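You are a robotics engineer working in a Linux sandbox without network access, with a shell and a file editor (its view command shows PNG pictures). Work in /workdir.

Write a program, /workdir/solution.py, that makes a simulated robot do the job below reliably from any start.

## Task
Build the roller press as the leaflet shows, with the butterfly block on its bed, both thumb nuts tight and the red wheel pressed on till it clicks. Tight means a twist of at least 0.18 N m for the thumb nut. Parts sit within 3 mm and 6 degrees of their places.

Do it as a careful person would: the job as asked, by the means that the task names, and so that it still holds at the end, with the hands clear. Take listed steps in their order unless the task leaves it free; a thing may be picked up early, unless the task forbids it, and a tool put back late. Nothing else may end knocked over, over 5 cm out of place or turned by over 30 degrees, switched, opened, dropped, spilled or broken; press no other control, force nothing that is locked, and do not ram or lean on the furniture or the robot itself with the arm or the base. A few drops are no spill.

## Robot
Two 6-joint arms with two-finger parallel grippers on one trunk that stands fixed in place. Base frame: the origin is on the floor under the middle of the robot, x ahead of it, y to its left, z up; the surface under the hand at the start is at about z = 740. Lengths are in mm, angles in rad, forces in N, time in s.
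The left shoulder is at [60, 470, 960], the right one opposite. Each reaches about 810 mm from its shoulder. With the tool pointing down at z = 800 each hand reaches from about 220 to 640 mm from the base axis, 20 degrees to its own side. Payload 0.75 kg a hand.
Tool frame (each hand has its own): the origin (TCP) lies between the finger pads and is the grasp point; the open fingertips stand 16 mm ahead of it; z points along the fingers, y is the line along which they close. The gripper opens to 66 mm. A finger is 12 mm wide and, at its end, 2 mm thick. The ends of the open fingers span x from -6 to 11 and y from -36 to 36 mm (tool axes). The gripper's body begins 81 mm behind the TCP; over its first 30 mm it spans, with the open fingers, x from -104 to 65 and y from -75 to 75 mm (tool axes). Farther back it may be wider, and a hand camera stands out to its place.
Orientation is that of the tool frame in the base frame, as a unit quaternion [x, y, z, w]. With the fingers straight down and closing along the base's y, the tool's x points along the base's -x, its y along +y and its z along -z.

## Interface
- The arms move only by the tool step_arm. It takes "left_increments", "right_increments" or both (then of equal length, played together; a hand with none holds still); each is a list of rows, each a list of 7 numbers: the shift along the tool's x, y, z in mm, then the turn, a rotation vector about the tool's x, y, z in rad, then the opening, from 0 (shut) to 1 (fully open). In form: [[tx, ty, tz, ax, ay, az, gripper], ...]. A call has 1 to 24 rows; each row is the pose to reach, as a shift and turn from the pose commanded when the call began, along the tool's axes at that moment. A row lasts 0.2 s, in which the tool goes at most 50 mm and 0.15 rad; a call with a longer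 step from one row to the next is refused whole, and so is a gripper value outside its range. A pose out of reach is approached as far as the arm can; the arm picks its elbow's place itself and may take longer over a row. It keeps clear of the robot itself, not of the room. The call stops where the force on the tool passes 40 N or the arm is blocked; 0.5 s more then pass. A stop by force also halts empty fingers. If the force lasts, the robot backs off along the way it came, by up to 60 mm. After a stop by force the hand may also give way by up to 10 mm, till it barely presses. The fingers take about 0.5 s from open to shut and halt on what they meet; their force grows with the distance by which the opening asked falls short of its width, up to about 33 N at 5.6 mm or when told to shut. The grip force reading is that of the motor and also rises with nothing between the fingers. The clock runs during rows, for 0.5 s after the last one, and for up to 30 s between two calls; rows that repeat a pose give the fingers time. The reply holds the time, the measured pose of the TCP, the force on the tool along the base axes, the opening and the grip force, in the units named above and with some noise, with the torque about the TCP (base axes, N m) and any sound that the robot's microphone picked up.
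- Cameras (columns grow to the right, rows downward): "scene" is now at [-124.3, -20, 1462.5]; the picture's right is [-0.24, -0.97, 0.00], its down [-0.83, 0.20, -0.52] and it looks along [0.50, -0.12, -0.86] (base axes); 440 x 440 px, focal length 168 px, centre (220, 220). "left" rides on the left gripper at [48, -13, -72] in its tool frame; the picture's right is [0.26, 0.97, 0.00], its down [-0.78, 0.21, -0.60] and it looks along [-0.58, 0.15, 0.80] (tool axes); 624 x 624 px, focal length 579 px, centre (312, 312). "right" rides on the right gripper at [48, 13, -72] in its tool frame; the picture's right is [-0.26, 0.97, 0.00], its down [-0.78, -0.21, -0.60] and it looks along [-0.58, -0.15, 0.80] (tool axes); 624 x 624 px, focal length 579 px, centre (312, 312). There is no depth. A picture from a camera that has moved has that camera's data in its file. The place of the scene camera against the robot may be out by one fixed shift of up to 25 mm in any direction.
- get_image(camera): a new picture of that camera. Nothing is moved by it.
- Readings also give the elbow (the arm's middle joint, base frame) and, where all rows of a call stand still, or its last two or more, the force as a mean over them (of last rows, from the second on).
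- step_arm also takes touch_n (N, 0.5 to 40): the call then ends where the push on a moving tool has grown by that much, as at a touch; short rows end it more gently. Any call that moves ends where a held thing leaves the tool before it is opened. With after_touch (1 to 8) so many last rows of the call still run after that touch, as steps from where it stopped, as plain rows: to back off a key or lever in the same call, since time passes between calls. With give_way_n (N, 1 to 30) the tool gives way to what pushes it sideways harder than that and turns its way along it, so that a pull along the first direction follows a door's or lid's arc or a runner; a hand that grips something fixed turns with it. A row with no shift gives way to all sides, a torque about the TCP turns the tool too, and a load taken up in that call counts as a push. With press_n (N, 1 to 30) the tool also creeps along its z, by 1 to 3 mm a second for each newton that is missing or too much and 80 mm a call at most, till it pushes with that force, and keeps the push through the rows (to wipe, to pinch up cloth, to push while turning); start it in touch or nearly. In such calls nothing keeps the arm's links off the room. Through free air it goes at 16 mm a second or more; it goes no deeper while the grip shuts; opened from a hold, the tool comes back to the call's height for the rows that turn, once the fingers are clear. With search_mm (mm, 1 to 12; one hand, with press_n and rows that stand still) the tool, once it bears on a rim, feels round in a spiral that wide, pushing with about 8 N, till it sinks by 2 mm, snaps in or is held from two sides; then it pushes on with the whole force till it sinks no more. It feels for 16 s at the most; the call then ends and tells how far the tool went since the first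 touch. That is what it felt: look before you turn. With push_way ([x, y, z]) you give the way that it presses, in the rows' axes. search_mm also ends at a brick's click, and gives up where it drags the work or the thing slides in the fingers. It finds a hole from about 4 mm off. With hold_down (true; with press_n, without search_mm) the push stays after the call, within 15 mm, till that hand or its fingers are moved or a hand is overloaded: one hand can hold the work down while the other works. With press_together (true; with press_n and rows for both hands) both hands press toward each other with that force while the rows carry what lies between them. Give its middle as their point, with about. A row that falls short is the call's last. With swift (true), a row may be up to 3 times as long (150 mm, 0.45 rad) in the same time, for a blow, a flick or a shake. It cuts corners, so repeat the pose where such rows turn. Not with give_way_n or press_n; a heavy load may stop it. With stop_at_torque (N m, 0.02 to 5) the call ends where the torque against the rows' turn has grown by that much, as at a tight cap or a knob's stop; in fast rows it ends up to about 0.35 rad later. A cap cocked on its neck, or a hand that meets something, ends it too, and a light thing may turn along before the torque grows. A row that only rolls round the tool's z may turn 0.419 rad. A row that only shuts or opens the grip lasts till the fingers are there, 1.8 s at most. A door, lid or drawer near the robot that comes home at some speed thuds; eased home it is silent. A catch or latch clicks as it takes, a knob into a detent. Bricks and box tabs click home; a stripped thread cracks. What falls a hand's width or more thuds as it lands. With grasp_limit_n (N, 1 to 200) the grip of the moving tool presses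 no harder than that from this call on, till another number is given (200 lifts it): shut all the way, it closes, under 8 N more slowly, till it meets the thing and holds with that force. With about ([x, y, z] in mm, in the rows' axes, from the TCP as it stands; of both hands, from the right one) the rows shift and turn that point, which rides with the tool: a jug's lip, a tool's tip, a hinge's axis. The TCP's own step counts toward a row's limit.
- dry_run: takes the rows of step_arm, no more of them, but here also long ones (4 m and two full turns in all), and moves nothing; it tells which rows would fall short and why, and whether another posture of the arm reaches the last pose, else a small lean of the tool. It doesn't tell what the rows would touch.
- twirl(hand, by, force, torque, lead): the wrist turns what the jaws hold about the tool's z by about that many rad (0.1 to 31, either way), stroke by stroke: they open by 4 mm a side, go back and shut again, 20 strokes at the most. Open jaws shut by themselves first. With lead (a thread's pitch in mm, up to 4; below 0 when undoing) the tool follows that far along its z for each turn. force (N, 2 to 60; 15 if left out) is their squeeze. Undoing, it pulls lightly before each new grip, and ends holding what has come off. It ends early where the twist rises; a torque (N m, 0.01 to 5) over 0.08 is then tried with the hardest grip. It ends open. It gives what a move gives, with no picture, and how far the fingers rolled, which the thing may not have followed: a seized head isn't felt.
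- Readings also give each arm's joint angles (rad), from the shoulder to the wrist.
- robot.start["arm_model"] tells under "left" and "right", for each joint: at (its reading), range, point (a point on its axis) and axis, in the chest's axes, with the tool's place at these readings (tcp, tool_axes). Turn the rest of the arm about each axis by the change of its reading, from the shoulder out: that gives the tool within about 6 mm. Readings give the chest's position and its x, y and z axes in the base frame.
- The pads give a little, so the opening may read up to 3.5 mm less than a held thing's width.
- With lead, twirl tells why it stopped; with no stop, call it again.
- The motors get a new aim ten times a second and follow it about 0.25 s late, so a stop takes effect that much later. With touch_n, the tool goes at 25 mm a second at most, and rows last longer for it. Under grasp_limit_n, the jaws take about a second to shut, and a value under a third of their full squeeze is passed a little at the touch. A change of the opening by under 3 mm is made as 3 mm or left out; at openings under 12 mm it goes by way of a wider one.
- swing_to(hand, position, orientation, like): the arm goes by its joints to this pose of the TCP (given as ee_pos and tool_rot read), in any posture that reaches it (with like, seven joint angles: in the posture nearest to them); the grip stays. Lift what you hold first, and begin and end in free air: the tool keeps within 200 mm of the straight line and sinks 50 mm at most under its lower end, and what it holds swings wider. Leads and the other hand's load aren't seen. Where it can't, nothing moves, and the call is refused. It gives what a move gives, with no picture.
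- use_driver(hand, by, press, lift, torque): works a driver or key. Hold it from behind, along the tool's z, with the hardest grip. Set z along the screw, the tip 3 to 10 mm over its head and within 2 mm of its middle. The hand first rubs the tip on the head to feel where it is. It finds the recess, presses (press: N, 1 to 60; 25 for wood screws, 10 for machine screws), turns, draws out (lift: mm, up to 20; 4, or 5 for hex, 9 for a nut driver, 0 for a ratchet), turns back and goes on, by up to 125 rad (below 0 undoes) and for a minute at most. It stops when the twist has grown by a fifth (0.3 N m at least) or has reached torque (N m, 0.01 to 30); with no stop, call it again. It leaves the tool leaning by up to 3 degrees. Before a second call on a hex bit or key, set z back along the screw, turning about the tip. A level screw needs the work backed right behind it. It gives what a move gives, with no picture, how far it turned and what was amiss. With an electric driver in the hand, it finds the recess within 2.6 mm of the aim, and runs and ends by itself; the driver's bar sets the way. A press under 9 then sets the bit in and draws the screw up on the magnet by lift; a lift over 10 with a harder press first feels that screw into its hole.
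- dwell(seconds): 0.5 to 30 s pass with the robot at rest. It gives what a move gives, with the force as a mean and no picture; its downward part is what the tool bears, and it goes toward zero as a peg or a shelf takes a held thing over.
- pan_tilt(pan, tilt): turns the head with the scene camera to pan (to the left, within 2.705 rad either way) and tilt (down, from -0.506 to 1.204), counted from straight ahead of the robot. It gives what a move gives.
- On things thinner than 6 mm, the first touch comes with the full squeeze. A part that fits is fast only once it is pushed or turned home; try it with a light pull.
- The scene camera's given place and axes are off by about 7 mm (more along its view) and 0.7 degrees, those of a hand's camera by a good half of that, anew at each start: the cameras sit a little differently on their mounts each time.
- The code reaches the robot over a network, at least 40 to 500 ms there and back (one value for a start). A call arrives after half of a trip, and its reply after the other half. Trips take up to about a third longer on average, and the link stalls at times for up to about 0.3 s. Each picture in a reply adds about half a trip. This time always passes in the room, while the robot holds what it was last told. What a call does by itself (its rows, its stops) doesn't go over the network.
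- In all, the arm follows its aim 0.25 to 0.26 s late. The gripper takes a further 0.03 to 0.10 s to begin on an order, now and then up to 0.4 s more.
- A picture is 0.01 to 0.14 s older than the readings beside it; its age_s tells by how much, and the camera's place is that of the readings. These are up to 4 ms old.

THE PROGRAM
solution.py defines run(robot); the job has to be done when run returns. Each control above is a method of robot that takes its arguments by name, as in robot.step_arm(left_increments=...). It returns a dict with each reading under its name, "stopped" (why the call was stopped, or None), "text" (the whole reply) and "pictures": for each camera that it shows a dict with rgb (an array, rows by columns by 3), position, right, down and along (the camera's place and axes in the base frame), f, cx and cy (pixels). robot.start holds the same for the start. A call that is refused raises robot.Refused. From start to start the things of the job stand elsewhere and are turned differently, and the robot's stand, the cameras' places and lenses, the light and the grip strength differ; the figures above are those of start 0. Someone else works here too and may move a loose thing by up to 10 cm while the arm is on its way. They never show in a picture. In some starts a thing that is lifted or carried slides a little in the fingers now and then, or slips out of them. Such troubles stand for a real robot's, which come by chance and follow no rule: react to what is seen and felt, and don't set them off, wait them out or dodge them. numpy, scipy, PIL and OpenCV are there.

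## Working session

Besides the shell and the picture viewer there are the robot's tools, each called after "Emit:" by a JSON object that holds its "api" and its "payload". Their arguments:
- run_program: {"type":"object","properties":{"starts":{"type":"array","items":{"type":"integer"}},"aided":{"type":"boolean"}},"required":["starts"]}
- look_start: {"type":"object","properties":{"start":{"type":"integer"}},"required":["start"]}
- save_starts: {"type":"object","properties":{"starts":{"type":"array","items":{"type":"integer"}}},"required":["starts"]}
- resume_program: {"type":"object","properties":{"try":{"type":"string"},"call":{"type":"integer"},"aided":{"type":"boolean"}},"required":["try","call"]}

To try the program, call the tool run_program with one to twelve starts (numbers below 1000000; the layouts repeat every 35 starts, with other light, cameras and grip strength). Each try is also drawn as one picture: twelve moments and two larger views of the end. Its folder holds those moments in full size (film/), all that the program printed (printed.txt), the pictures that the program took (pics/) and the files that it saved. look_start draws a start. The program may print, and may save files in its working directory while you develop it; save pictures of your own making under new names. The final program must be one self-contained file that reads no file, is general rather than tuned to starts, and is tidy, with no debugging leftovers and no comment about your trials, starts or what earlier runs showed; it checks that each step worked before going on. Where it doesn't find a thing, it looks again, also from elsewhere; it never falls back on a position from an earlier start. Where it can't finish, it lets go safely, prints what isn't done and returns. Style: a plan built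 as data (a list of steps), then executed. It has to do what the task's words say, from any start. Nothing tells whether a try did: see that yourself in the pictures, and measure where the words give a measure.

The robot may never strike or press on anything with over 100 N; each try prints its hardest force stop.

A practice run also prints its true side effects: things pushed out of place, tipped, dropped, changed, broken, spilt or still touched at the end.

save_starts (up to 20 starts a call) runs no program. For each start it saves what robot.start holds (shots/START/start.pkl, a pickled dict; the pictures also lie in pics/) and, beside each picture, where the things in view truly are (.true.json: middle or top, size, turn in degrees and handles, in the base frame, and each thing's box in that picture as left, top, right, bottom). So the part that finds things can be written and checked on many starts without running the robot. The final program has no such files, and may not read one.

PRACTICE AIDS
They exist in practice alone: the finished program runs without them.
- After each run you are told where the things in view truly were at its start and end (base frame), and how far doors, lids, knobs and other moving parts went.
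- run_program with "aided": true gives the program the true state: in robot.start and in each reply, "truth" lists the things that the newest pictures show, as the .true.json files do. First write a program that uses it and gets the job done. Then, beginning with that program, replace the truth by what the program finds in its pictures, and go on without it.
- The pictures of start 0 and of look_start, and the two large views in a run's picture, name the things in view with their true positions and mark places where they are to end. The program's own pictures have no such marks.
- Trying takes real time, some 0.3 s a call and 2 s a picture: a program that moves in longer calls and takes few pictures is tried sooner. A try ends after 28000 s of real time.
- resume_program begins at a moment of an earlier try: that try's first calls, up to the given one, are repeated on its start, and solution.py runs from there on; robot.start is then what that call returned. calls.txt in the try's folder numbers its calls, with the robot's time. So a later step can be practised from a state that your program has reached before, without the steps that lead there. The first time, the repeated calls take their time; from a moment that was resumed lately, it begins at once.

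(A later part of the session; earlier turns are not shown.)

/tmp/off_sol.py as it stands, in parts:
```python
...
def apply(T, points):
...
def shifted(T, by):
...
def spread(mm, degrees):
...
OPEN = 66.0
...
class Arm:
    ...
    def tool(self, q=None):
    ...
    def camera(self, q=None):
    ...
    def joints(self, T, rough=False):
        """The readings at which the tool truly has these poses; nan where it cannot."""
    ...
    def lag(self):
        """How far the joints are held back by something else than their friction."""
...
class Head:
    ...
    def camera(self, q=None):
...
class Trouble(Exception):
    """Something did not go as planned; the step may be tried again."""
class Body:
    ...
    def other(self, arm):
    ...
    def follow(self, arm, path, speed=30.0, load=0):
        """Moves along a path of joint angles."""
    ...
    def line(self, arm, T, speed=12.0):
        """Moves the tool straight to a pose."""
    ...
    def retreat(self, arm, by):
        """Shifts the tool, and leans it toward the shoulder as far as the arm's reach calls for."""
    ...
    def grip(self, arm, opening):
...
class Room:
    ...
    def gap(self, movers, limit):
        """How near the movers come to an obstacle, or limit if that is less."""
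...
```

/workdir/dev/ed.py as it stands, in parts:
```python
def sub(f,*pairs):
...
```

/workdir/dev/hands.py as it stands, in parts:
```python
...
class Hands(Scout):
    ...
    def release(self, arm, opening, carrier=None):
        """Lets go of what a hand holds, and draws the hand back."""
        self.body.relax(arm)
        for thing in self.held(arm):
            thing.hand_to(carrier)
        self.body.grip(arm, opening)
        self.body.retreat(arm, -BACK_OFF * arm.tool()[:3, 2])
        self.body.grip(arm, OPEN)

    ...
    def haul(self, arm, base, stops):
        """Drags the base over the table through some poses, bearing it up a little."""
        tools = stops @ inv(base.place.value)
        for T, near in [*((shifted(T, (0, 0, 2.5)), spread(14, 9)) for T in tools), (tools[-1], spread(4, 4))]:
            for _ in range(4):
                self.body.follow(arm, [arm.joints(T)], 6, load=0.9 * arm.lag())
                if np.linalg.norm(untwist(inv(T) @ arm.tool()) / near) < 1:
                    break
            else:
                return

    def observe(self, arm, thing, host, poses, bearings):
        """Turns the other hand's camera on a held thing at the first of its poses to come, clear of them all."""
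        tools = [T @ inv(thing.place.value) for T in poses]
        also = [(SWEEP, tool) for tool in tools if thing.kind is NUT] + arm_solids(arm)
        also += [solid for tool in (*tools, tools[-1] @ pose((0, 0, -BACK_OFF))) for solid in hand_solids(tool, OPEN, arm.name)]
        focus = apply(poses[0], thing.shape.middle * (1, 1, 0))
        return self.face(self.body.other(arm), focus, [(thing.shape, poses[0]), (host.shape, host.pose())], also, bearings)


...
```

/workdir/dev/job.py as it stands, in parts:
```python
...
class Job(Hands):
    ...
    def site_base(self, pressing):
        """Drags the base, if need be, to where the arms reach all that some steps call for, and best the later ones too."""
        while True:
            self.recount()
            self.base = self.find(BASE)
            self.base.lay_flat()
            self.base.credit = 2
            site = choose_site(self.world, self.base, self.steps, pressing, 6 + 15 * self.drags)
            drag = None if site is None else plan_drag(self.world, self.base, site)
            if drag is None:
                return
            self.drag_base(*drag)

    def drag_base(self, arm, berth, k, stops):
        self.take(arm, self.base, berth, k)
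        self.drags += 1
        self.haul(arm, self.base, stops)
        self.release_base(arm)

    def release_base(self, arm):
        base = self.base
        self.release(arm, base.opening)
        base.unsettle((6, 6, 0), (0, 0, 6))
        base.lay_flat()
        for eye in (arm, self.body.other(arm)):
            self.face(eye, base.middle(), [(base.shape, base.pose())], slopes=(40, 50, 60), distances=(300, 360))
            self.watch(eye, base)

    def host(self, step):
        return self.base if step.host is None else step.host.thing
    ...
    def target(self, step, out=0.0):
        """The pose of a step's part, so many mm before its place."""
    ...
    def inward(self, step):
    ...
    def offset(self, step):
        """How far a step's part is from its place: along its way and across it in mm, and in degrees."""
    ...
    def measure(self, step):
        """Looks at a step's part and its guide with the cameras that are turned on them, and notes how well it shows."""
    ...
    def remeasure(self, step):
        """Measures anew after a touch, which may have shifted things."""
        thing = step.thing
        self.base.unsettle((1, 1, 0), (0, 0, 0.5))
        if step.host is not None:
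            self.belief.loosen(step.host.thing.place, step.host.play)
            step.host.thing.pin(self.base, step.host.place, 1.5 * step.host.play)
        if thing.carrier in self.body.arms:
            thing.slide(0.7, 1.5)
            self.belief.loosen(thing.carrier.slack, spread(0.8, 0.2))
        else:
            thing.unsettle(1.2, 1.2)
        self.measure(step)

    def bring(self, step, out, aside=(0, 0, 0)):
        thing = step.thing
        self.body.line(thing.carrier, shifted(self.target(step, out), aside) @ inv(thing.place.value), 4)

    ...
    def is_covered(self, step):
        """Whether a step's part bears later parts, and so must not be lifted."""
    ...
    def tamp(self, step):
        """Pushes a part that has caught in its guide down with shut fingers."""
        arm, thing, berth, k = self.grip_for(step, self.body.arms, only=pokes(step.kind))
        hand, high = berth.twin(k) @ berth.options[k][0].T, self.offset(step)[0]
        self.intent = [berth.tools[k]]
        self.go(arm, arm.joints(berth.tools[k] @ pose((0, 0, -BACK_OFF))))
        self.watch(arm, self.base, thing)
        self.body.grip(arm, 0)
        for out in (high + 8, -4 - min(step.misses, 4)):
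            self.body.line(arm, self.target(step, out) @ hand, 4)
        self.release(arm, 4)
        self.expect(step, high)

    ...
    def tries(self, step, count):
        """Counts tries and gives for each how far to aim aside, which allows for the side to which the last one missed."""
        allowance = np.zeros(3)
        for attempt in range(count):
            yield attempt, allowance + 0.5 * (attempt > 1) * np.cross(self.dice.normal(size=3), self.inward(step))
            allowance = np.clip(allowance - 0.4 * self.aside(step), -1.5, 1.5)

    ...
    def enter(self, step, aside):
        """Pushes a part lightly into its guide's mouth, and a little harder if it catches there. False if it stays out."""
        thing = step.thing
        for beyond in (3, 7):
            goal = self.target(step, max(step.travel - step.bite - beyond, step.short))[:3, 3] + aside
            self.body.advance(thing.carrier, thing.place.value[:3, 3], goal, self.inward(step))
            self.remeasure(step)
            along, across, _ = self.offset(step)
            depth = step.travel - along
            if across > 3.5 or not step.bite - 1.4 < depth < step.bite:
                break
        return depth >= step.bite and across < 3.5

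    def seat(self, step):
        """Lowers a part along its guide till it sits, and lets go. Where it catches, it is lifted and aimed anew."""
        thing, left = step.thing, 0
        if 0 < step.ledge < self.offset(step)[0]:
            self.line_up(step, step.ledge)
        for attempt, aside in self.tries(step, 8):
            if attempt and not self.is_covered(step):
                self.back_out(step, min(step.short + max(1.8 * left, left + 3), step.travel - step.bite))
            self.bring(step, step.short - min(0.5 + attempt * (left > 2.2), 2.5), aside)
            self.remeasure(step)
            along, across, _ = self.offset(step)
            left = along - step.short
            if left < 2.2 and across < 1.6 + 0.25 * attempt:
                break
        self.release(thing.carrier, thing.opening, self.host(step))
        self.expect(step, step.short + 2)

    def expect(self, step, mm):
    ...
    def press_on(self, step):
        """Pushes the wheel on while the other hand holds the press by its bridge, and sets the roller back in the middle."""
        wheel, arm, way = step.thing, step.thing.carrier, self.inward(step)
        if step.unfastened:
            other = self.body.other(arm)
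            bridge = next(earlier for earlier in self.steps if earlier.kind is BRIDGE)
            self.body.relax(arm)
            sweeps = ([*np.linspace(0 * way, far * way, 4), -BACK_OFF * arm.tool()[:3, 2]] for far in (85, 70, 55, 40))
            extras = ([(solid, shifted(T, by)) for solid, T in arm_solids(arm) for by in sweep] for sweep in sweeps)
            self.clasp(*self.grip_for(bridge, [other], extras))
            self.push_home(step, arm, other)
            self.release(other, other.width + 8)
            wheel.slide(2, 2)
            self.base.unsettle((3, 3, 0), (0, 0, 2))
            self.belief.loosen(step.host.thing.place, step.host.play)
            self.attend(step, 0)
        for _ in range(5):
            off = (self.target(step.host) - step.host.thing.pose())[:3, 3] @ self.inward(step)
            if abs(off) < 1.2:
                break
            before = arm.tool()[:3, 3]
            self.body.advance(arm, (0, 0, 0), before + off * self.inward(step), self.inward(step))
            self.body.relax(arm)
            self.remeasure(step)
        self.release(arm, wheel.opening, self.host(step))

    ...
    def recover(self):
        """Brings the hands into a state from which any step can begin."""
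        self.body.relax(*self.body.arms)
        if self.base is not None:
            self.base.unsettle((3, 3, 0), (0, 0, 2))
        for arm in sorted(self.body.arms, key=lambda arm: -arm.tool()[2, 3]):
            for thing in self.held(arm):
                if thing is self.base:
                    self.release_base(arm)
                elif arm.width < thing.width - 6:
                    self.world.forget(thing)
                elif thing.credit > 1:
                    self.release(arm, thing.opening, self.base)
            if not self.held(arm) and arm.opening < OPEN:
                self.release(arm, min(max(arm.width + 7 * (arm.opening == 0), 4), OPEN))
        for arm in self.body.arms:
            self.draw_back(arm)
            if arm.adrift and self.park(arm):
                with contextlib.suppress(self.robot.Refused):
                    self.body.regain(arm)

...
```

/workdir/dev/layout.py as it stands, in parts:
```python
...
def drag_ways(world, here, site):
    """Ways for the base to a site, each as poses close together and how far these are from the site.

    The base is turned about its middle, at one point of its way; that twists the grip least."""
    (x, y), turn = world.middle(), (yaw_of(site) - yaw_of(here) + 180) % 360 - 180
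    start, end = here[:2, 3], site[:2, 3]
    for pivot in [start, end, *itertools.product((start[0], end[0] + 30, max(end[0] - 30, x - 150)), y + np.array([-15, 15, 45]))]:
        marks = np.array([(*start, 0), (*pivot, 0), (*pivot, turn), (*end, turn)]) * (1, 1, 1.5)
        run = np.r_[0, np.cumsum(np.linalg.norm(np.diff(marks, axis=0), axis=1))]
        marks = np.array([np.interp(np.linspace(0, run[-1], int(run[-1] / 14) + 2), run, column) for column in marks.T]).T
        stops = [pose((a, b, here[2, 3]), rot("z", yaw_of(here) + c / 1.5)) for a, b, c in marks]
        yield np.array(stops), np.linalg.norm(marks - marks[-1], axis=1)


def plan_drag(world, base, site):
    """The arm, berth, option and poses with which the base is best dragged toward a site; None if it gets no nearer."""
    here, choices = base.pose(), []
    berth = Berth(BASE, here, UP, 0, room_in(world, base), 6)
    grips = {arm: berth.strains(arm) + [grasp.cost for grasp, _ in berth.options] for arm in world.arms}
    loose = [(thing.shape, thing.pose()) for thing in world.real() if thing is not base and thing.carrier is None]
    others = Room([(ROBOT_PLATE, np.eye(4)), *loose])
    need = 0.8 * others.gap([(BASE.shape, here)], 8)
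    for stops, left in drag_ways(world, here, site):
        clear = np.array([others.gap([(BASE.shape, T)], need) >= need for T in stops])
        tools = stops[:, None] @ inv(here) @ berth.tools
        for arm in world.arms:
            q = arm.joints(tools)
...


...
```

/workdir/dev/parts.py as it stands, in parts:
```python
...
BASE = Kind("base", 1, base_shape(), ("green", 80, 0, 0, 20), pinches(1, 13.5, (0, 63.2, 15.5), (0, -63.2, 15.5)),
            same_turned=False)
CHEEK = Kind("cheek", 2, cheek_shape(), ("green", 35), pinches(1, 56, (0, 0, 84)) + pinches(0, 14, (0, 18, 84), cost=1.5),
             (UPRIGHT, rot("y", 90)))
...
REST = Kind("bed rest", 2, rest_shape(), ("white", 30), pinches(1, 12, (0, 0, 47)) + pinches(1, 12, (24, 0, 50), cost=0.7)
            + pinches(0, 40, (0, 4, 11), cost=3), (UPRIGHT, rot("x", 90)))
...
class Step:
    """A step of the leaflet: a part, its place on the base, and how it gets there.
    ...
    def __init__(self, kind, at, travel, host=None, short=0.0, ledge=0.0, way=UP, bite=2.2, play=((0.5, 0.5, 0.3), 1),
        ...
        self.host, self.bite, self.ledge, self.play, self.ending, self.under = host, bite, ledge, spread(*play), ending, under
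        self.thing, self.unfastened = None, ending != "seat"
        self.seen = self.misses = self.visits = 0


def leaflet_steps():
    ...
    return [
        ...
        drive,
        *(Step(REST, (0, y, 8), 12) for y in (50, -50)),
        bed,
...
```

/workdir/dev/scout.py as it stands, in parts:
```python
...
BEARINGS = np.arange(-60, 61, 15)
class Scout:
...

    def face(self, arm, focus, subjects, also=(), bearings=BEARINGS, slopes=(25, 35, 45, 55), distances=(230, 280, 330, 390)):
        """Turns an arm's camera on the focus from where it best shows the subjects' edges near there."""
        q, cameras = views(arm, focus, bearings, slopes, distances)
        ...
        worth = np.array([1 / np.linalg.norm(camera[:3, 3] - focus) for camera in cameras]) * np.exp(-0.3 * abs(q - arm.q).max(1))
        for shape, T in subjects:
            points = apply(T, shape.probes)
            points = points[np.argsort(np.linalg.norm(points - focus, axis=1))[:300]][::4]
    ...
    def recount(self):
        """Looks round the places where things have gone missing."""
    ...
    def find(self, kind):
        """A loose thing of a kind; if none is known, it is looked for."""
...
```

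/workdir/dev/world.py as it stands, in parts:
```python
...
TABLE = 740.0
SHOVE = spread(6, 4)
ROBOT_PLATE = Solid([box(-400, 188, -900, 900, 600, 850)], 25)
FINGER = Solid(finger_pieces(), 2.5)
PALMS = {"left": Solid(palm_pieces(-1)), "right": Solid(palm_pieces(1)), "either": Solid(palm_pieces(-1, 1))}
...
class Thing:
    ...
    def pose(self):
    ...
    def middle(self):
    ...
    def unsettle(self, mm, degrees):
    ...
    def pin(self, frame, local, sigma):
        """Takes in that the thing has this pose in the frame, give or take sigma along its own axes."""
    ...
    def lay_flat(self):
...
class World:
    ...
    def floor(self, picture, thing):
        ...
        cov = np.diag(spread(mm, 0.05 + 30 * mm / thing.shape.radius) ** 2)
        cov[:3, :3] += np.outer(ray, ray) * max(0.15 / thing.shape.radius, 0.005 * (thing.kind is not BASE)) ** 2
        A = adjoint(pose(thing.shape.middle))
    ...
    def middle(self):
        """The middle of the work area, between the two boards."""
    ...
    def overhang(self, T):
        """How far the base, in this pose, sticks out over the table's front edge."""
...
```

```bash
cd /workdir/runs && for d in 031_start*; do [ -d $d ] && echo -n "$d: " && grep -E "ENTERED|not in" $d/log.txt | sed -E 's/^\[[^]]*\] +//' | awk '{ if ($1=="not") n++; else {printf "%s%d ", substr($2,1,2), n; n=0} } END {print "| tail", n}'; done; cat ../dev/sum.py; cat ../dev/mk.py; cat ../dev/build.py
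```

```text
031_start71: ch0 ch0 be0 be0 dr0 be1 be0 be0 bu0 to0 pr0 pr0 br0 th0 th0 wh1 | tail 0
031_start73: ch0 ch0 be0 be1 dr0 be0 be2 be0 bu0 to0 pr0 pr0 br0 th0 th0 wh1 | tail 0
031_start75: ch0 ch0 be0 be0 dr0 be8 be6 | tail 0
031_start76: ch0 ch0 be0 be0 dr0 be0 be0 be0 bu0 to0 pr0 pr0 br0 th0 th0 wh0 | tail 0
031_start77: ch0 ch0 be0 be0 dr0 be4 be0 be0 bu0 to0 pr0 pr0 br0 th0 th0 wh0 | tail 0
031_start78: | tail 
031_start79: ch0 ch0 be0 be0 dr0 be0 be0 be0 bu0 to0 pr0 pr0 br0 th0 th0 wh0 | tail 0
031_start82: ch0 ch0 be0 | tail 0
031_start83: ch1 ch0 be0 be0 dr0 be3 be4 be0 bu0 to0 pr0 pr1 br0 th0 th0 wh1 | tail 0
031_start85: ch0 ch0 be0 be0 dr0 be2 be0 be0 bu0 to0 pr0 pr0 br0 th0 th0 wh2 | tail 0
031_start86: ch0 ch0 be0 be0 dr0 be2 be3 be0 bu0 to0 pr0 pr0 br0 th0 th0 wh1 | tail 0
031_start88: ch0 ch0 be0 be0 dr0 be0 be0 be0 bu0 to0 pr0 pr0 br0 th0 th0 wh2 | tail 0
"""sum.py RUN [starts]: one token per event"""
import sys,glob,re
for f in sorted(glob.glob(f'/workdir/runs/{sys.argv[1]}_start*/log.txt'),key=lambda f:int(re.findall(r'start(\d+)',f)[0])):
    n=re.findall(r'start(\d+)',f)[0]
    if sys.argv[2:] and n not in sys.argv[2:]: continue
    o=[]
    for l in open(f):
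        m=re.match(r'\[(\d+) (\d+)\] *(.*)',l)
        if not m: o.append('EXC' if l.startswith(('Type','Value','Index','Attr','Key','Name','numpy')) else '');continue
        c,t,x=m.groups();w=x.split()
        if w[0]=='STEP': o.append(f'\n  {c}:{w[2][:5]}{w[1]}' if len(sys.argv)>2 else f'|{w[2][:3]}{w[1]} ')
        elif w[0]=='take': o.append(w[1][0])
        elif w[0]=='adv' and 'off' in x: o.append('a')
        elif w[0]=='TIGHT': o.append('T')
        elif w[0]=='RETRIEVE': o.append('R')
        elif w[0]=='CONFIRM': o.append(' ?')
        elif 'click' in x: o.append('K')
        elif w[0]=='stroke': o.append('s')
        elif w[0]=='ENTERED': o.append('+')
        elif w[0]=='SLID': o.append('S')
        elif w[0]=='SHOVED': o.append('^'+w[1][:2])
        elif w[0]=='FORGET': o.append('F')
        elif w[0]=='TROUBLE': o.append(f'!{c}')
        elif w[0]=='DONE': v=[float(a) for a in w[-6:]];o.append('(%.1f %.1f %.1f)'%tuple(v[:3]) if max(map(abs,v[:3]))>1.2 else '')
        elif w[0]=='SITED': o.append(f'@{t}')
        elif w[0]=='SURVEY': o.append(x[7:] if len(x)>10 else '')
    print(n,''.join(o),f'T{t}')
import sys
from build import build
mods='geo belief arm body shape parts sight world reach layout scout'.split()+[m for m in ('hands','job') if __import__('os').path.exists(f'/workdir/dev/{m}.py')]
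head='import os\nos.environ["OPENBLAS_NUM_THREADS"]="1"\n'
extra=''
if len(sys.argv)>3:
    import glob
    extra=f"\nSTATE='{glob.glob(f'/workdir/runs/{sys.argv[2]}*/cp_{sys.argv[3]}.pkl')[0]}';STATE_N={sys.argv[3]}\n"
build(mods+['main','x_dev','x_spy',sys.argv[1]],extra=extra,head=head)
import sys,re
def build(mods,out='/workdir/solution.py',extra='',head=''):
    imports=[];body=[]
    for m in mods:
        t=open(f'/workdir/dev/{m}.py').read();keep=[]
        for l in t.split('\n'):
            if re.match(r'from \w+ import \*',l): continue
            if re.match(r'(import|from) [\w.]+',l):
                if l not in imports: imports.append(l)
            else: keep.append(l)
        body.append('\n'.join(keep).strip('\n'))
    src=head+'\n'.join(imports)+'\n\n\n'+'\n\n\n'.join(body)+'\n'+extra
    open(out,'w').write(src);compile(src,out,'exec')
if __name__=='__main__': build(sys.argv[1:])
```

```bash
cd /workdir/dev && cat sight.py
```

```text
from parts import *
from belief import *


def ramp(x, none, full):
    return np.clip((x - none) / (full - none), 0, 1)


def glare(v):
    return np.maximum(ramp(v, 1.3, 1.5), ramp(v, 1.03, 1.15) * ramp(v / v.max(), 0.8, 0.9))


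PAINTS = {
    "green": lambda r, b, v: ramp(r, -0.08, -0.25) * ramp(b, 0.25, 0.1),
    "teal": lambda r, b, v: ramp(r, -0.15, -0.4) * ramp(b, -0.3, -0.15) * ramp(b, 0.45, 0.3),
    "gold": lambda r, b, v: np.maximum(ramp(b, -0.35, -0.6) * ramp(r, 0.8, 0.55), 0.85 * glare(v)),
    "blue": lambda r, b, v: ramp(b, 0.1, 0.25) * ramp(r, -0.05, -0.2),
    "red": lambda r, b, v: ramp(r, 0.35, 0.6),
    "warm": lambda r, b, v: ramp(r - b, 0, 0.15) * ramp(r, -0.2, -0.1),
    "white": lambda r, b, v: ramp(v, 0.25, 0.55) * ramp(abs(r - b - 0.2), 0.6, 0.3) * ramp(r, -0.2, -0.1),
    "paper": lambda r, b, v: ramp(v, 0.6, 1.1) * ramp(abs(r - b - 0.1), 0.35, 0.15),
    "steel": lambda r, b, v: ramp(np.hypot(r, b), 0.5, 0.25),
    "grey": lambda r, b, v: ramp(r - b, 0.24, 0.12) * ramp(v, 0.3, 0.55) * ramp(r, -0.3, -0.15),
    "dark": lambda r, b, v: (0.45 + 0.55 * ramp(v, 0.95, 0.65)) * ramp(v, 1.2, 1) * ramp(np.hypot(r, b), 0.45, 0.25),
    "black": lambda r, b, v: (0.3 * ramp(v, 0.7, 0.45) + 0.7 * ramp(v, 0.95, 0.78)) * ramp(np.hypot(r, b), 0.5, 0.3),
}


class Picture:
    """One picture, and the fitting of shapes to its edges. Poses here are in the camera's frame."""

    def __init__(self, data, eye, covers):
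        self.rgb, self.eye, self.q, self.covers = data["rgb"], eye, eye.q, covers
        self.f, self.centre = data["f"], np.array([data["cx"], data["cy"]]) - 0.5
        self.size = np.array(self.rgb.shape[1::-1])
        self.tones = cv2.GaussianBlur(16 * np.sqrt(self.rgb.astype(np.float32) + 8), (0, 0), 0.7)
        self._maps = {}

    def pose(self):
        return self.eye.camera(self.q)

    def pixels(self, points):
        return points[..., :2] / np.maximum(points[..., 2:], 1) * self.f + self.centre

    def paint(self, name):
        """How well each pixel matches a paint."""
        if name not in self._maps:
            red, green, blue = cv2.GaussianBlur(self.rgb.astype(np.float32) + 6, (0, 0), 1).transpose(2, 0, 1)
            self._maps[name] = PAINTS[name](np.log(red / green), np.log(blue / green), green / np.percentile(green, 70))
        return self._maps[name]

    def slopes(self):
        """How clearly an edge runs across each of eight directions at each pixel."""
        if "slopes" not in self._maps:
            gx, gy = cv2.Sobel(self.tones, -1, 1, 0) / 8, cv2.Sobel(self.tones, -1, 0, 1) / 8
            xx, xy, yy = (cv2.GaussianBlur((a * b).sum(2), (0, 0), 0.8) for a, b in ((gx, gx), (gx, gy), (gy, gy)))
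            total = np.sqrt(xx + yy)
            sharp = np.maximum(total - 0.7 * cv2.GaussianBlur(total, (0, 0), 3) - 0.4, 0)
            clear = sharp / (sharp + 2)
            self._maps["slopes"] = [clear * ((xx * c * c + 2 * xy * c * s + yy * s * s) / (xx + yy + 1e-3)) ** 4
                                    for c, s in circle(1, n=16)[:8].astype(np.float32)]
        return self._maps["slopes"]

    def shows(self, points, blockers):
        """Which points lie within the picture with nothing in front of them."""
        u = self.pixels(points)
        clear = (points[:, 2] > 15) & (u > 3).all(1) & (u < self.size - 4).all(1)
        for solid, T, grow in blockers:
            middle = apply(T, solid.middle)
            along = np.clip(points @ middle / (points * points).sum(1), 0, 1)
            k = np.flatnonzero(clear & (np.linalg.norm(along[:, None] * points - middle, axis=1) < solid.radius + grow))
            if len(k):
                back = inv(T)
                clear[k] = ~solid.hides(back[:3, 3], apply(back, points[k]), grow)
        return clear

    def edge_lines(self, shape, T, blockers, most=400):
        """For the edge points in view: pixel, normal, weight, and how the pose moves them along the normal."""
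        k, outline = shape.edges_from(inv(T)[:3, 3])
        total = len(k)
        keep = np.flatnonzero(self.shows(apply(T, shape.points[k]), blockers))
        share = len(keep) / max(total, 1)
        keep = keep[np.unique(np.linspace(0, len(keep) - 1, min(most, len(keep))).astype(int))]
        k, P = k[keep], apply(T, shape.points[k[keep]])
        u = self.pixels(P)
        t = unit(self.pixels(P + 0.05 * shape.along[k] @ T[:3, :3].T) - u + 1e-12)
        n = np.c_[-t[:, 1], t[:, 0]]
        g = self.f / P[:, 2:] * np.c_[n, -(n * P[:, :2]).sum(1) / P[:, 2]] @ T[:3, :3]
        J = np.c_[g, np.cross(shape.points[k], g)]
        if shape.spin is not None:
            J[:, 3 + shape.spin] = 0
        return u, n, np.where(outline[keep], 1, 0.5), J, share

    def peaks(self, u, n, reach):
        """The sharpest edges that cross each normal within reach: their offsets and how clear they are."""
        s = np.arange(-reach - 3, reach + 3.1, 0.5)
        lines = u[:, None] + s[:, None] * n[:, None]
        across = []
        for side in (-2, -1, 0, 1, 2):
            at = (lines + side * (n[:, None, ::-1] * (1, -1))).astype(np.float32)
            across.append(cv2.remap(self.tones, at[..., 0], at[..., 1], cv2.INTER_LINEAR, borderMode=cv2.BORDER_REPLICATE))
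        change = np.array(across)[:, :, 4:] - np.array(across)[:, :, :-4]
        slope = np.linalg.norm(change.mean(0), axis=2) / 2
        steady = 2 * slope / (np.linalg.norm(change, axis=3).mean(0) + 0.3)
        before, here, after = slope[:, 3:-5], slope[:, 4:-4], slope[:, 5:-3]
        sharp = np.maximum(here - 0.7 * np.minimum(slope[:, :-8], slope[:, 8:]), 0) * steady[:, 4:-4] ** 2
        clear = np.where((here >= before) & (here > after), sharp ** 2 / (sharp ** 2 + 6), 0)
        offset = s[6:-6] + 0.25 * (before - after) / np.minimum(before - 2 * here + after, -1e-6)
        best = np.argsort(-clear, axis=1)[:, :int(2 + reach / 3)]
        clear = np.take_along_axis(clear, best, 1)
        return np.where(clear > 0, np.take_along_axis(offset, best, 1), 0), clear

    def fit(self, shape, start, cov, blockers, guess=None, known=False):
        """The pose near start, within the doubt cov, at which the shape's edges lie best on the picture's.

        The paint counts for little if it is known what the thing is."""
        stiff, root = inv(cov), np.linalg.cholesky(cov)
        rng = np.random.default_rng(0)
        T = start if guess is None else guess
        for wide in (1, 0.25, 0, 0):
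            u, n, weight, J, share = self.edge_lines(shape, T, blockers, 150 if wide else 400)
            if len(u) < 15:
                return None
            home = untwist(inv(T) @ start)
            blur = wide * np.percentile(np.linalg.norm(J @ root, axis=1), 80)
            if wide and blur < 0.6:
                continue
            offset, clear = self.peaks(u, n, min(int(2.5 * blur + 2.5), 60))
            worth = weight[:, None] * clear * min(1, 60 / weight.sum())
            tries = np.zeros((1, 6))
            if wide:
                tries = np.vstack([tries, wide * rng.normal(size=(500, 6)) * rng.uniform(0.3, 1.4, (500, 1)) @ root.T])
            for sigma, keep in zip(np.geomspace(max(blur / 2.5, 0.9), 0.7, 6), (40, 40, 20, 20, 10, 10)):
                miss = offset - (tries @ J.T)[..., None]
                near = worth * np.exp(-0.5 * np.minimum((miss / sigma) ** 2, 50))
                score = near.max(2).sum(1) - 0.25 * ((tries - home) @ stiff * (tries - home)).sum(1)
                top = np.argsort(-score)[:keep]
                nearest = near[top].argmax(2)[..., None]
                w = np.take_along_axis(near[top], nearest, 2)[..., 0] / (0.7 * sigma) ** 2
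                miss = np.take_along_axis(miss[top], nearest, 2)[..., 0]
                information = J.T * w[:, None] @ J
                pull = (w * miss) @ J
                step = np.linalg.solve(information + stiff, (pull + (home - tries[top]) @ stiff)[..., None])[..., 0]
                tries = tries[top] + step
            T = T @ twist(tries[0])
        moved = untwist(inv(start) @ T)
        hit = (clear * np.exp(-0.5 * (offset - J @ tries[0][:, None]) ** 2 / 0.9 ** 2)).max(1)
        overall, across = hit @ weight / weight.sum(), weight * (circle(1, n=12)[:6] @ n.T) ** 4
        edges = np.sqrt(overall * ((across @ hit + 4 * overall) / (across.sum(1) + 4)).min())
        return Fit(T, information[0], pull[0] + information[0] @ (moved - step[0]), edges,
                   max(self.paint_match(shape, T, blockers), 0.7 * known), share, moved @ stiff @ moved)

    def paint_match(self, shape, T, blockers):
        k = shape.spots_from(inv(T)[:3, 3])
        k = k[self.shows(apply(T, shape.spots[k]), blockers)]
        x, y = self.pixels(apply(T, shape.spots[k])).round().astype(int).T
        shares = [(self.paint(name)[y, x][shape.paint[k] == name]) for name in set(shape.paint[k])]
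        weights = [np.sqrt(len(share)) for share in shares]
        return np.average([share.mean() for share in shares], weights=weights) if shares else 0.5

    def stray_edges(self, shape, T):
        """How much edge there is within a shape's outline that is none of its own."""
        inside, off = np.zeros_like(self.rgb[..., 0]), np.ones_like(self.rgb[..., 0])
        for piece in shape.pieces:
            cv2.fillConvexPoly(inside, cv2.convexHull(self.pixels(apply(T, piece)).round().astype(np.int32)), 1)
        k, scale = shape.edges_from(inv(T)[:3, 3])[0], self.f / apply(T, shape.middle)[2]
        ends = shape.points[k, None] + shape.along[k, None] * [[-0.8], [0.8]]
        cv2.polylines(off, self.pixels(apply(T, ends)).round().astype(np.int32), False, 0)
        stray = (cv2.erode(inside, np.ones((7, 7))) > 0) & (cv2.distanceTransform(off, cv2.DIST_L2, 3) > 1.5 + scale / 2)
        return (np.max(self.slopes(), axis=0)[stray & ~self.covered()] ** 2).sum() / scale

    def scan(self, shape, poses, odds, count=5):
        """Slides the shape over the picture near each pose; gives the best few with their scores."""
        radius = shape.radius * self.f / apply(poses[0], shape.middle)[2]
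        cell = max(1, round(2 ** (round(2 * np.log2(radius / 18)) / 2)))
        reach, names = int(0.8 * radius / cell) + 2, sorted(set(shape.paint) - {""})
        maps = self._coarse(cell, names)
        edges, spots = (np.array(k) for k in zip(*(shape.glance(eye) for eye in inv(poses)[:, :3, 3])))
        turned = lambda points: points @ poses[:, :3, :3].transpose(0, 2, 1) + poses[:, None, :3, 3]
        u = self.pixels(turned(shape.points[edges]))
        t = self.pixels(turned(shape.points[edges] + 0.1 * shape.along[edges])) - u
        layer = np.round(np.arctan2(t[..., 0], -t[..., 1]) / (np.pi / 8)).astype(int) % 8
        windows = np.lib.stride_tricks.sliding_window_view(maps, (2 * reach + 1,) * 2, axis=(1, 2))

        def mean(layers, at):
            x, y = np.moveaxis(np.clip(((at + 0.5) // cell).astype(int) + 48 - reach, 0, windows.shape[1] - 1), -1, 0)
            return sum(windows[layers[:, i], y[:, i], x[:, i]] for i in range(layers.shape[1])) / layers.shape[1]

        paint = mean(8 + np.searchsorted(names, shape.paint[spots]), self.pixels(turned(shape.spots[spots])))
        scores = (mean(layer, u) * paint ** 2).reshape(len(poses), -1) * np.c_[odds]
        found = []
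        for i in np.argsort(-scores.max(1))[:40]:
            y, x = np.divmod(scores[i].argmax(), 2 * reach + 1)
            depth = apply(poses[i], shape.middle)[2]
            T = shifted(poses[i], np.array([x - reach, y - reach, 0]) * cell * depth / self.f)
            if len(found) < count and all(shape_gap(shape, T, other) > 0.22 for _, other in found):
                found.append((scores[i].max(), T))
        return found

    def covered(self):
        """Where the robot fills the picture."""
        if "covered" not in self._maps:
            mask = np.zeros(self.rgb.shape[:2], np.uint8)
            for solid, T, _ in self.covers:
                for piece in solid.pieces:
                    points = apply(T, piece)
                    if (points[:, 2] > 5).all():
                        cv2.fillConvexPoly(mask, cv2.convexHull(self.pixels(points).astype(np.int32)), 1)
            self._maps["covered"] = cv2.dilate(mask, np.ones((9, 9))) > 0
        return self._maps["covered"]

    def _coarse(self, cell, names):
        layers = []
        for name in [*range(8), *names]:
            if (name, cell) not in self._maps:
                painted = isinstance(name, str)
                fine = self.paint(name) if painted else cv2.dilate(self.slopes()[name], np.ones((cell | 1, cell | 1)))
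                unseen = 0.6 if painted else 0.15
                fine = np.where(self.covered(), np.float32(unseen), fine)
                small = cv2.resize(fine, None, fx=1 / cell, fy=1 / cell, interpolation=cv2.INTER_AREA)
                self._maps[name, cell] = np.pad(cv2.GaussianBlur(small, (0, 0), 0.8), 48, constant_values=unseen)
            layers.append(self._maps[name, cell])
        return np.array(layers)

    def blobs(self, name, radius, wanted):
        """The middles of patches of a paint, of about this radius in pixels."""
        paint = cv2.resize(self.paint(name) * ~self.covered(), None, fx=0.25, fy=0.25, interpolation=cv2.INTER_AREA)
        busy = cv2.resize(np.max(self.slopes(), axis=0), paint.shape[::-1], interpolation=cv2.INTER_AREA)
        full = cv2.GaussianBlur(paint, (0, 0), radius / 10)
        heat = full * cv2.GaussianBlur(busy * cv2.dilate(paint, np.ones((3, 3))), (0, 0), radius / 7) * (full > 0.2)
        while heat.max() > 0.004:
            y, x = np.unravel_index(heat.argmax(), heat.shape)
            cv2.circle(heat, (int(x), int(y)), int(radius / 4) + 1, 0, -1)
            ray = np.r_[(np.array([x, y]) * 4 + 1.5 - self.centre) / self.f, 1]
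            if wanted(ray):
                yield ray


def shape_gap(shape, A, B):
    """How unlike two poses of a shape are, in radii."""
    step = untwist(inv(A) @ B)
    turn = np.linalg.norm(step[3:])
    if shape.spin is not None:
        turn = np.linalg.norm(A[:3, shape.spin] - B[:3, shape.spin])
    return turn + np.linalg.norm(apply(A, shape.middle) - apply(B, shape.middle)) / shape.radius


class Fit:
    """A pose fitted to a picture: how sure it is, and how well edges and paint bear it out."""

    def __init__(self, T, information, pull, edges, paint, share, surprise):
        self.T, self.information, self.pull = T, information, pull
        self.edges, self.paint, self.share, self.surprise = edges, paint, share, surprise
        self.quality = edges * min(1, paint / 0.8)
        self.good = self.quality > 0.45 and surprise < 40
        self.verdict = self.quality - 0.4 if surprise < 40 else -0.3
```

```bash
cat > /tmp/t.py <<'EOF'
from ed import sub
sub('layout.py',
'max(end[0] - 30, x - 150)), y','max(end[0] - 30, x - 103)), y',
'''    The base is turned about its middle, at one point of its way; that twists the grip least."""''',
'''    The base is turned about its middle, at one point of its way; that twists the grip least."""''',
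'''    need = 0.8 * others.gap([(BASE.shape, here)], 8)
''','''    need, jut = 0.8 * others.gap([(BASE.shape, here)], 8), max(world.overhang(here), world.overhang(site), 11) + 2
''',
'''clear = np.array([others.gap([(BASE.shape, T)], need) >= need for T in stops])''',
'''clear = np.array([world.overhang(T) < jut and others.gap([(BASE.shape, T)], need) >= need for T in stops])''')
sub('hands.py',
'''        self.body.grip(arm, opening)
        self.body.retreat(''','''        self.body.grip(arm, np.clip(arm.width + 6 * (arm.opening == 0), opening, OPEN))
        self.body.retreat(''',
'''        """Drags the base over the table through some poses, bearing it up a little."""''',
'''        """Drags the base over the table through some poses, bearing it up a little, till it catches or twists the grip."""''',
'''                self.body.follow(arm, [arm.joints(T)], 6, load=0.9 * arm.lag())
''','''                self.body.follow(arm, [arm.joints(T)], 6, load=0.9 * arm.lag())
                if abs(arm.width - base.width) > 2.5:
                    return
''',
'''        return self.face(self.body.other(arm), focus, [(thing.shape, poses[0]), (host.shape, host.pose())], also, bearings)''',
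'''        subjects, broadside = [(thing.shape, poses[0]), (host.shape, host.pose())], poses[0][:3, 1] * (thing.kind is REST)
        return self.face(self.body.other(arm), focus, subjects, also, bearings, along=broadside)''')
sub('scout.py',
'''    def face(self, arm, focus, subjects, also=(), bearings=BEARINGS, slopes=(25, 35, 45, 55), distances=(230, 280, 330, 390)):
        """Turns an arm's camera on the focus from where it best shows the subjects' edges near there."""''',
'''    def face(self, arm, focus, subjects, also=(), bearings=BEARINGS, slopes=(25, 35, 45, 55), distances=(230, 280, 330, 390),
             along=(0, 0, 0)):
        """Turns an arm's camera on the focus from where it best shows the subjects' edges near there, best along a given line."""''',
'''        for shape, T in subjects:
            points = apply(T, shape.probes)''','''        worth *= [0.3 + (camera[:3, 2] @ along) ** 2 for camera in cameras]
        for shape, T in subjects:
            points = apply(T, shape.probes)''')
sub('world.py',
'''        cov[:3, :3] += np.outer(ray, ray) * max(0.15 / thing.shape.radius, 0.005 * (thing.kind is not BASE)) ** 2''',
'''        depth = 0 if thing.kind is BASE else HELD_DEPTH if thing.carrier in self.arms else 0.005
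        cov[:3, :3] += np.outer(ray, ray) * max(0.15 / thing.shape.radius, depth) ** 2''',
'''SHOVE = spread(6, 4)
''','''SHOVE = spread(6, 4)
HELD_DEPTH = 0.02
''')
sub('parts.py',
'''        self.thing, self.unfastened = None, ending != "seat"
''','''        self.thing, self.unfastened, self.socketed = None, ending != "seat", kind in (CHEEK, REST)
''',
'''Step(REST, (0, y, 8), 12)''','''Step(REST, (0, y, 8), 12, bite=2.8)''')
sub('job.py',
'''        while True:
            self.recount()
            self.base = self.find(BASE)''','''        while True:
            if self.drags:
                self.size_up_base()
            self.recount()
            self.base = self.find(BASE)''',
'''    def release_base(self, arm):
        base = self.base
        self.release(arm, base.opening)
        base.unsettle((6, 6, 0), (0, 0, 6))
        base.lay_flat()
        for eye in (arm, self.body.other(arm)):
''','''    def release_base(self, arm):
        self.release(arm, self.base.opening)

    def size_up_base(self):
        """Measures with both hands' cameras where a drag has left the base."""
        base = self.base
        base.unsettle((6, 6, 0), (0, 0, 6))
        base.lay_flat()
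        for eye in sorted(self.body.arms, key=lambda arm: np.linalg.norm(arm.tool()[:3, 3] - base.middle())):
''',
'''            thing.unsettle(1.2, 1.2)
        self.measure(step)
''','''            thing.unsettle(1.2, 1.2)
        self.measure(step)
        along, across, turn = self.offset(step)
        if step.socketed and -3 < along < step.travel - 5.5 and across < 6 and turn < 5:
            thing.pin(self.base, step.place, spread((0.6, 0.6, 1e3), 1e3))
''',
'''            yield attempt, allowance + 0.5 * (attempt > 1) * np.cross(self.dice.normal(size=3), self.inward(step))''',
'''            scatter = 0.5 * (attempt > 1) + 0.15 * max(attempt - 4, 0)
            yield attempt, allowance + scatter * np.cross(self.dice.normal(size=3), self.inward(step))''',
'''                break
        return depth >= step.bite and across < 3.5
''','''                break
        if step.socketed and -1.5 < depth < step.bite:
            thing.pin(self.base, shifted(step.place, step.way * (step.travel - 0.3)), spread((1e3, 1e3, 0.35), 1e3))
        return depth >= step.bite and across < 3.5
''',
'''                break
        self.release(thing.carrier, thing.opening, self.host(step))
''','''                break
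            if attempt > 1 and along > step.travel - step.bite - 1.5 > step.short + 5 and not self.is_covered(step):
                thing.credit = 1
                raise Trouble(f"the {step.kind.name} stays on the rim")
        self.release(thing.carrier, thing.opening, self.host(step))
''',
'''            off = (self.target(step.host) - step.host.thing.pose())[:3, 3] @ self.inward(step)
''','''            off = self.offset(step)[0]
''',
'''                self.release(arm, min(max(arm.width + 7 * (arm.opening == 0), 4), OPEN))''','''                self.release(arm, 4)''',
'''                if thing is self.base:
                    self.release_base(arm)
''','''                if thing is self.base:
                    self.release(arm, thing.opening)
''',
'''        self.release_base(arm)

    def release_base(self, arm):
        self.release(arm, self.base.opening)
''','''        self.release(arm, self.base.opening)
''')
EOF
cd /workdir/dev && cat ed.py && python3 - < /tmp/t.py; sed -n 1,60p ../runs/031_start71/log.txt | cut -c1-140; grep -n "push\|adv\|DONE wheel" ../runs/031_start71/log.txt | tail -22 | cut -c1-200
```

```text
def sub(f,*pairs):
    s=open(f).read()
    for a,b in zip(pairs[::2],pairs[1::2]):
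        assert s.count(a)==1,(f,a,s.count(a))
        s=s.replace(a,b)
    open(f,'w').write(s)
[70 156] SURVEY []
[70 156] DRAG 414.7 -83.0 741.9 -0.0 0.0 110.0 to 305.0 -43.2 741.9 0.0 0.0 90.0 11
[70 156] take right base lean 10 w 13.5 414.7 -83.0 741.9 -0.0 0.0 110.0
[74 179]   exam base e68 p96 s40 u11 414.9 -82.7 742.0 -0.0 0.0 110.0
[76 181]   see r base e55 p95 s26 u5 414.8 -82.7 742.0 -0.0 0.0 110.0
[79 186]   took 13.4 0.2 -0.5 0.4 0.0 -0.2 0.0
[95 212] release ['310.0 -45.8 744.1 -0.3 -0.0 89.6'] F 4.3 -11.7 17.3 w 13.4
[103 228]   see r base e87 p99 s75 u1 307.6 -43.7 742.2 -0.0 -0.0 89.8
[106 232]   see l base e86 p97 s100 u12 308.8 -45.2 742.2 -0.0 -0.0 89.8
[106 232] SITED 308.8 -45.3 742.1 -0.0 -0.0 89.8
[106 232] CHECKPOINT sited cpu 72
[106 232] STEP 0 cheek
[106 232] take left cheek lean 0 w 56 501.8 273.5 746.8 0.1 -0.2 90.4
[108 249]   exam cheek e87 p75 s98 u4 501.7 273.3 747.7 0.0 -0.2 90.4
[110 251]   see l cheek e81 p81 s100 u1 501.6 273.2 747.7 0.0 -0.2 90.4
[113 256]   took 55.4 -0.6 -1.0 0.2 -0.0 -0.1 -0.0
[115 258]   see l cheek e81 p84 s98 u0 502.1 275.1 768.4 -0.2 0.4 -89.8
[121 278]   see l cheek e80 p93 s98 u0 off 2.1 1.6 24.8 0.3 -0.5 0.1
[124 284]   see r base e85 p99 s79 u5 | cheek e86 p95 s87 u2 off 0.9 1.1 24.9 0.2 -0.1 0.1
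[125 284]   see l base e83 p96 s20 u9 | cheek e81 p91 s98 u0 off 2.3 0.8 24.3 0.1 -0.1 0.1
[125 284]   attend eyes 2 q -1.1 0.7 1.1 0.0 1.3 -2.7
[126 286]    bring 19 ['off 0.4 -0.0 17.3 0.1 -0.3 -0.2'] F -4.4 9.1 -0.7 w 55.4
[127 286]   see r base e84 p99 s78 u0 | cheek e82 p97 s92 u3 off 0.3 0.1 17.1 0.1 -0.3 -0.2
[128 286]   see l base e86 p100 s20 u2 | cheek e81 p93 s98 u0 off 0.1 0.2 17.1 0.1 -0.2 -0.2
[129 288]    adv ['off -0.1 -0.1 5.5 0.0 -0.2 -0.1'] F 1.7 -3.1 1.0 w 55.4
[130 288]   see r base e85 p98 s79 u0 | cheek e81 p96 s76 u0 off -0.4 0.1 5.7 0.1 0.2 -0.1
[131 288]   see l base e85 p100 s20 u0 | cheek e77 p94 s89 u3 off 0.1 0.1 5.6 0.0 -0.2 -0.0
[131 288]   ENTERED cheek 0.0 0.0 0.0
[132 290]    bring -0.5 ['off 0.1 -0.2 0.1 -0.1 -0.1 -0.1'] F 1.6 -2.3 7.6 w 55.4
[133 290]   see r base e85 p99 s80 u0 | cheek e84 p97 s74 u0 off -0.3 -0.4 0.1 0.0 0.1 -0.1
[134 290]   see l base e83 p100 s20 u0 | cheek e78 p95 s87 u2 off 0.0 -0.4 0.2 -0.1 -0.1 -0.0
[134 290] release ['off 0.0 -0.4 0.2 -0.1 -0.1 -0.0'] F 1.6 -2.3 7.6 w 55.4
[139 297]   see r base e84 p98 s80 u0 | cheek e81 p98 s88 u0 off -0.2 -0.5 0.0 0.0 0.4 -0.1
[140 297]   see l base e87 p100 s23 u2 | cheek e85 p95 s89 u1 off -0.1 -0.4 0.1 -0.1 0.2 0.0
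[140 297] DONE cheek off -0.1 -0.4 0.1 -0.1 0.2 0.0
[140 297] CHECKPOINT cheek cpu 75
[140 297] STEP 1 cheek
[140 297] take left cheek lean 20 w 56 502.7 207.2 746.9 0.0 -0.3 90.5
[145 309]   exam cheek e81 p96 s66 u2 502.6 207.3 746.9 -0.0 -0.3 90.5
[147 311]   see l cheek e80 p97 s73 u2 502.5 207.4 747.1 -0.0 -0.3 90.5
[150 316]   took 55.4 -0.1 0.4 -0.4 0.0 -0.1 -0.0
[152 318]   see l cheek e80 p94 s77 u0 501.0 209.5 765.6 0.2 -0.6 90.4
[157 332]   see l cheek e82 p94 s77 u0 off 1.6 -0.2 23.7 -0.1 -0.2 -0.0
[160 338]   see r base e88 p94 s71 u1 | cheek e82 p98 s77 u2 off -0.4 -0.6 23.6 -0.3 0.0 -0.1
[161 338]   see l base e81 p100 s11 u2 | cheek e82 p94 s77 u0 off -0.8 -0.3 23.9 -0.3 0.0 -0.2
[161 338]   attend eyes 2 q -1.1 0.8 0.9 -0.2 1.1 0.5
[162 340]    bring 19 ['off 1.8 0.1 15.2 0.0 -0.1 -0.1'] F -2.2 3.6 -0.8 w 55.4
[163 340]   see r base e88 p93 s70 u0 | cheek e84 p97 s78 u1 off 1.7 0.0 15.2 0.0 -0.1 -0.1
[164 340]   see l base e82 p100 s17 u1 | cheek e74 p97 s77 u1 off 1.7 0.1 15.3 -0.0 -0.1 -0.2
[165 342]    adv ['off 0.6 0.5 5.8 -0.0 -0.1 -0.2'] F -1.8 2.7 0.3 w 55.4
[166 342]   see r base e90 p93 s67 u0 | cheek e82 p98 s65 u0 off 0.0 0.5 5.6 -0.2 0.1 -0.4
[167 342]   see l base e84 p97 s14 u2 | cheek e82 p98 s77 u2 off 0.4 0.4 5.6 -0.1 -0.1 -0.3
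[167 342]   ENTERED cheek 0.0 0.0 0.0
[168 344]    bring -0.5 ['off 0.5 0.4 -0.1 0.2 0.0 -0.1'] F 1.0 -0.9 4.7 w 55.4
[169 344]   see r base e89 p94 s69 u0 | cheek e83 p98 s63 u0 off -0.0 0.3 0.3 0.1 0.3 -0.1
[170 344]   see l base e84 p99 s15 u1 | cheek e81 p97 s77 u2 off 0.1 0.3 0.4 0.1 0.1 -0.0
[170 344] release ['off 0.1 0.3 0.4 0.1 0.1 -0.0'] F 1.0 -0.9 4.7 w 55.4
[175 352]   see r base e87 p94 s75 u2 | cheek e85 p98 s73 u0 off 0.1 -0.1 0.2 -0.0 0.2 -0.4
[176 352]   see l base e85 p100 s16 u1 | cheek e85 p97 s66 u3 off 0.2 -0.0 0.3 0.0 -0.1 -0.1
[176 352] DONE cheek off 0.2 -0.0 0.3 0.0 -0.1 -0.1
689:[1162 1860]    adv ['off -4.3 -0.6 -0.3 0.2 -0.1 -0.5'] F -11.3 23.1 15.2 w 48.4
692:[1166 1864]    adv ['off -4.5 -0.4 -0.4 0.4 0.2 -0.2'] F -9.2 18.0 11.5 w 48.4
695:[1170 1868]    adv ['off -4.3 -0.1 -0.2 0.6 0.2 -0.2'] F -10.6 19.7 14.7 w 48.4
702:[1180 1880]    push l F -1.5 -0.0 -0.4 at 25.9 -2.2 33.3 179.1 -38.9 179.8 w 66.0 r F 2.0 -0.8 -0.4 at -58.2 154.9 96.6 -175.2 18.0 125.7 w 66.0
710:[1196 1910]    adv -0.2 -0.7 0.4
717:[1203 1920]    adv ['off -4.3 -0.2 -0.2 1.3 0.3 0.1'] F -7.6 12.9 7.9 w 48.2
720:[1207 1924]    adv ['off -4.0 -0.3 0.1 1.3 0.2 -0.2'] F -8.8 11.1 8.7 w 48.2
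723:[1211 1927]    adv ['off -4.0 -0.3 0.2 1.5 0.3 -0.0'] F -7.7 12.7 8.2 w 48.2
726:[1215 1931]    adv ['off -3.8 -0.4 0.2 1.5 0.2 -0.2'] F -8.4 13.0 8.9 w 48.2
729:[1219 1935]    adv ['off -4.0 -0.3 0.4 1.8 0.1 -0.3'] F -8.4 14.0 10.1 w 48.2
736:[1229 1946]    push l F -0.7 -0.9 -0.0 at 26.6 -2.0 33.0 177.4 -40.0 -179.1 w 66.0 r F 0.1 -0.0 -1.0 at -11.3 94.2 106.0 179.7 -1.3 110.1 w 66.0
751:[1251 1986]    adv ['off -1.2 -0.7 -0.5 2.2 0.4 -0.8'] F 5.6 -6.1 -4.5 w 49.0
754:[1255 1990]    adv ['off 3.6 0.9 -0.3 2.7 0.6 0.3'] F 7.8 -11.1 -7.5 w 49.0
757:[1259 1994]    adv ['off 3.8 1.6 0.4 3.2 0.5 0.6'] F 8.0 -14.0 -7.8 w 49.0
760:[1263 1998]    adv ['off 4.0 0.8 0.4 3.6 0.3 0.5'] F 10.1 -17.1 -7.4 w 49.0
763:[1267 2002]    adv ['off 3.9 0.1 0.4 3.6 0.4 0.6'] F 9.0 -14.9 -7.8 w 49.0
770:[1277 2012]    push l F -0.9 -1.4 -1.4 at 35.6 -18.2 30.0 139.1 -32.4 -155.0 w 66.0 r F 1.9 0.3 -0.5 at -50.9 135.2 124.4 -178.2 8.4 123.5 w 66.0
783:[1301 2054]    adv ['off 4.6 0.5 1.0 4.1 0.7 0.5'] F 9.0 -16.7 -7.6 w 48.5
786:[1305 2057]    adv ['off 3.9 0.8 1.5 4.1 -0.1 0.7'] F 7.4 -14.8 -6.7 w 48.5
793:[1315 2068]    push l F -0.9 -1.9 -1.5 at 35.3 -1.7 36.0 -174.6 39.3 4.5 w 66.0 r F -0.6 0.3 -1.0 at -7.2 123.2 146.4 179.4 -1.4 109.5 w 66.0
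806:[1333 2092]    adv ['off -0.0 -0.2 -0.5 4.0 0.5 0.2'] F -5.7 5.2 3.3 w 48.5
812:[1342 2101] DONE wheel off 0.0 -0.6 -1.2 4.0 1.5 -0.1
```

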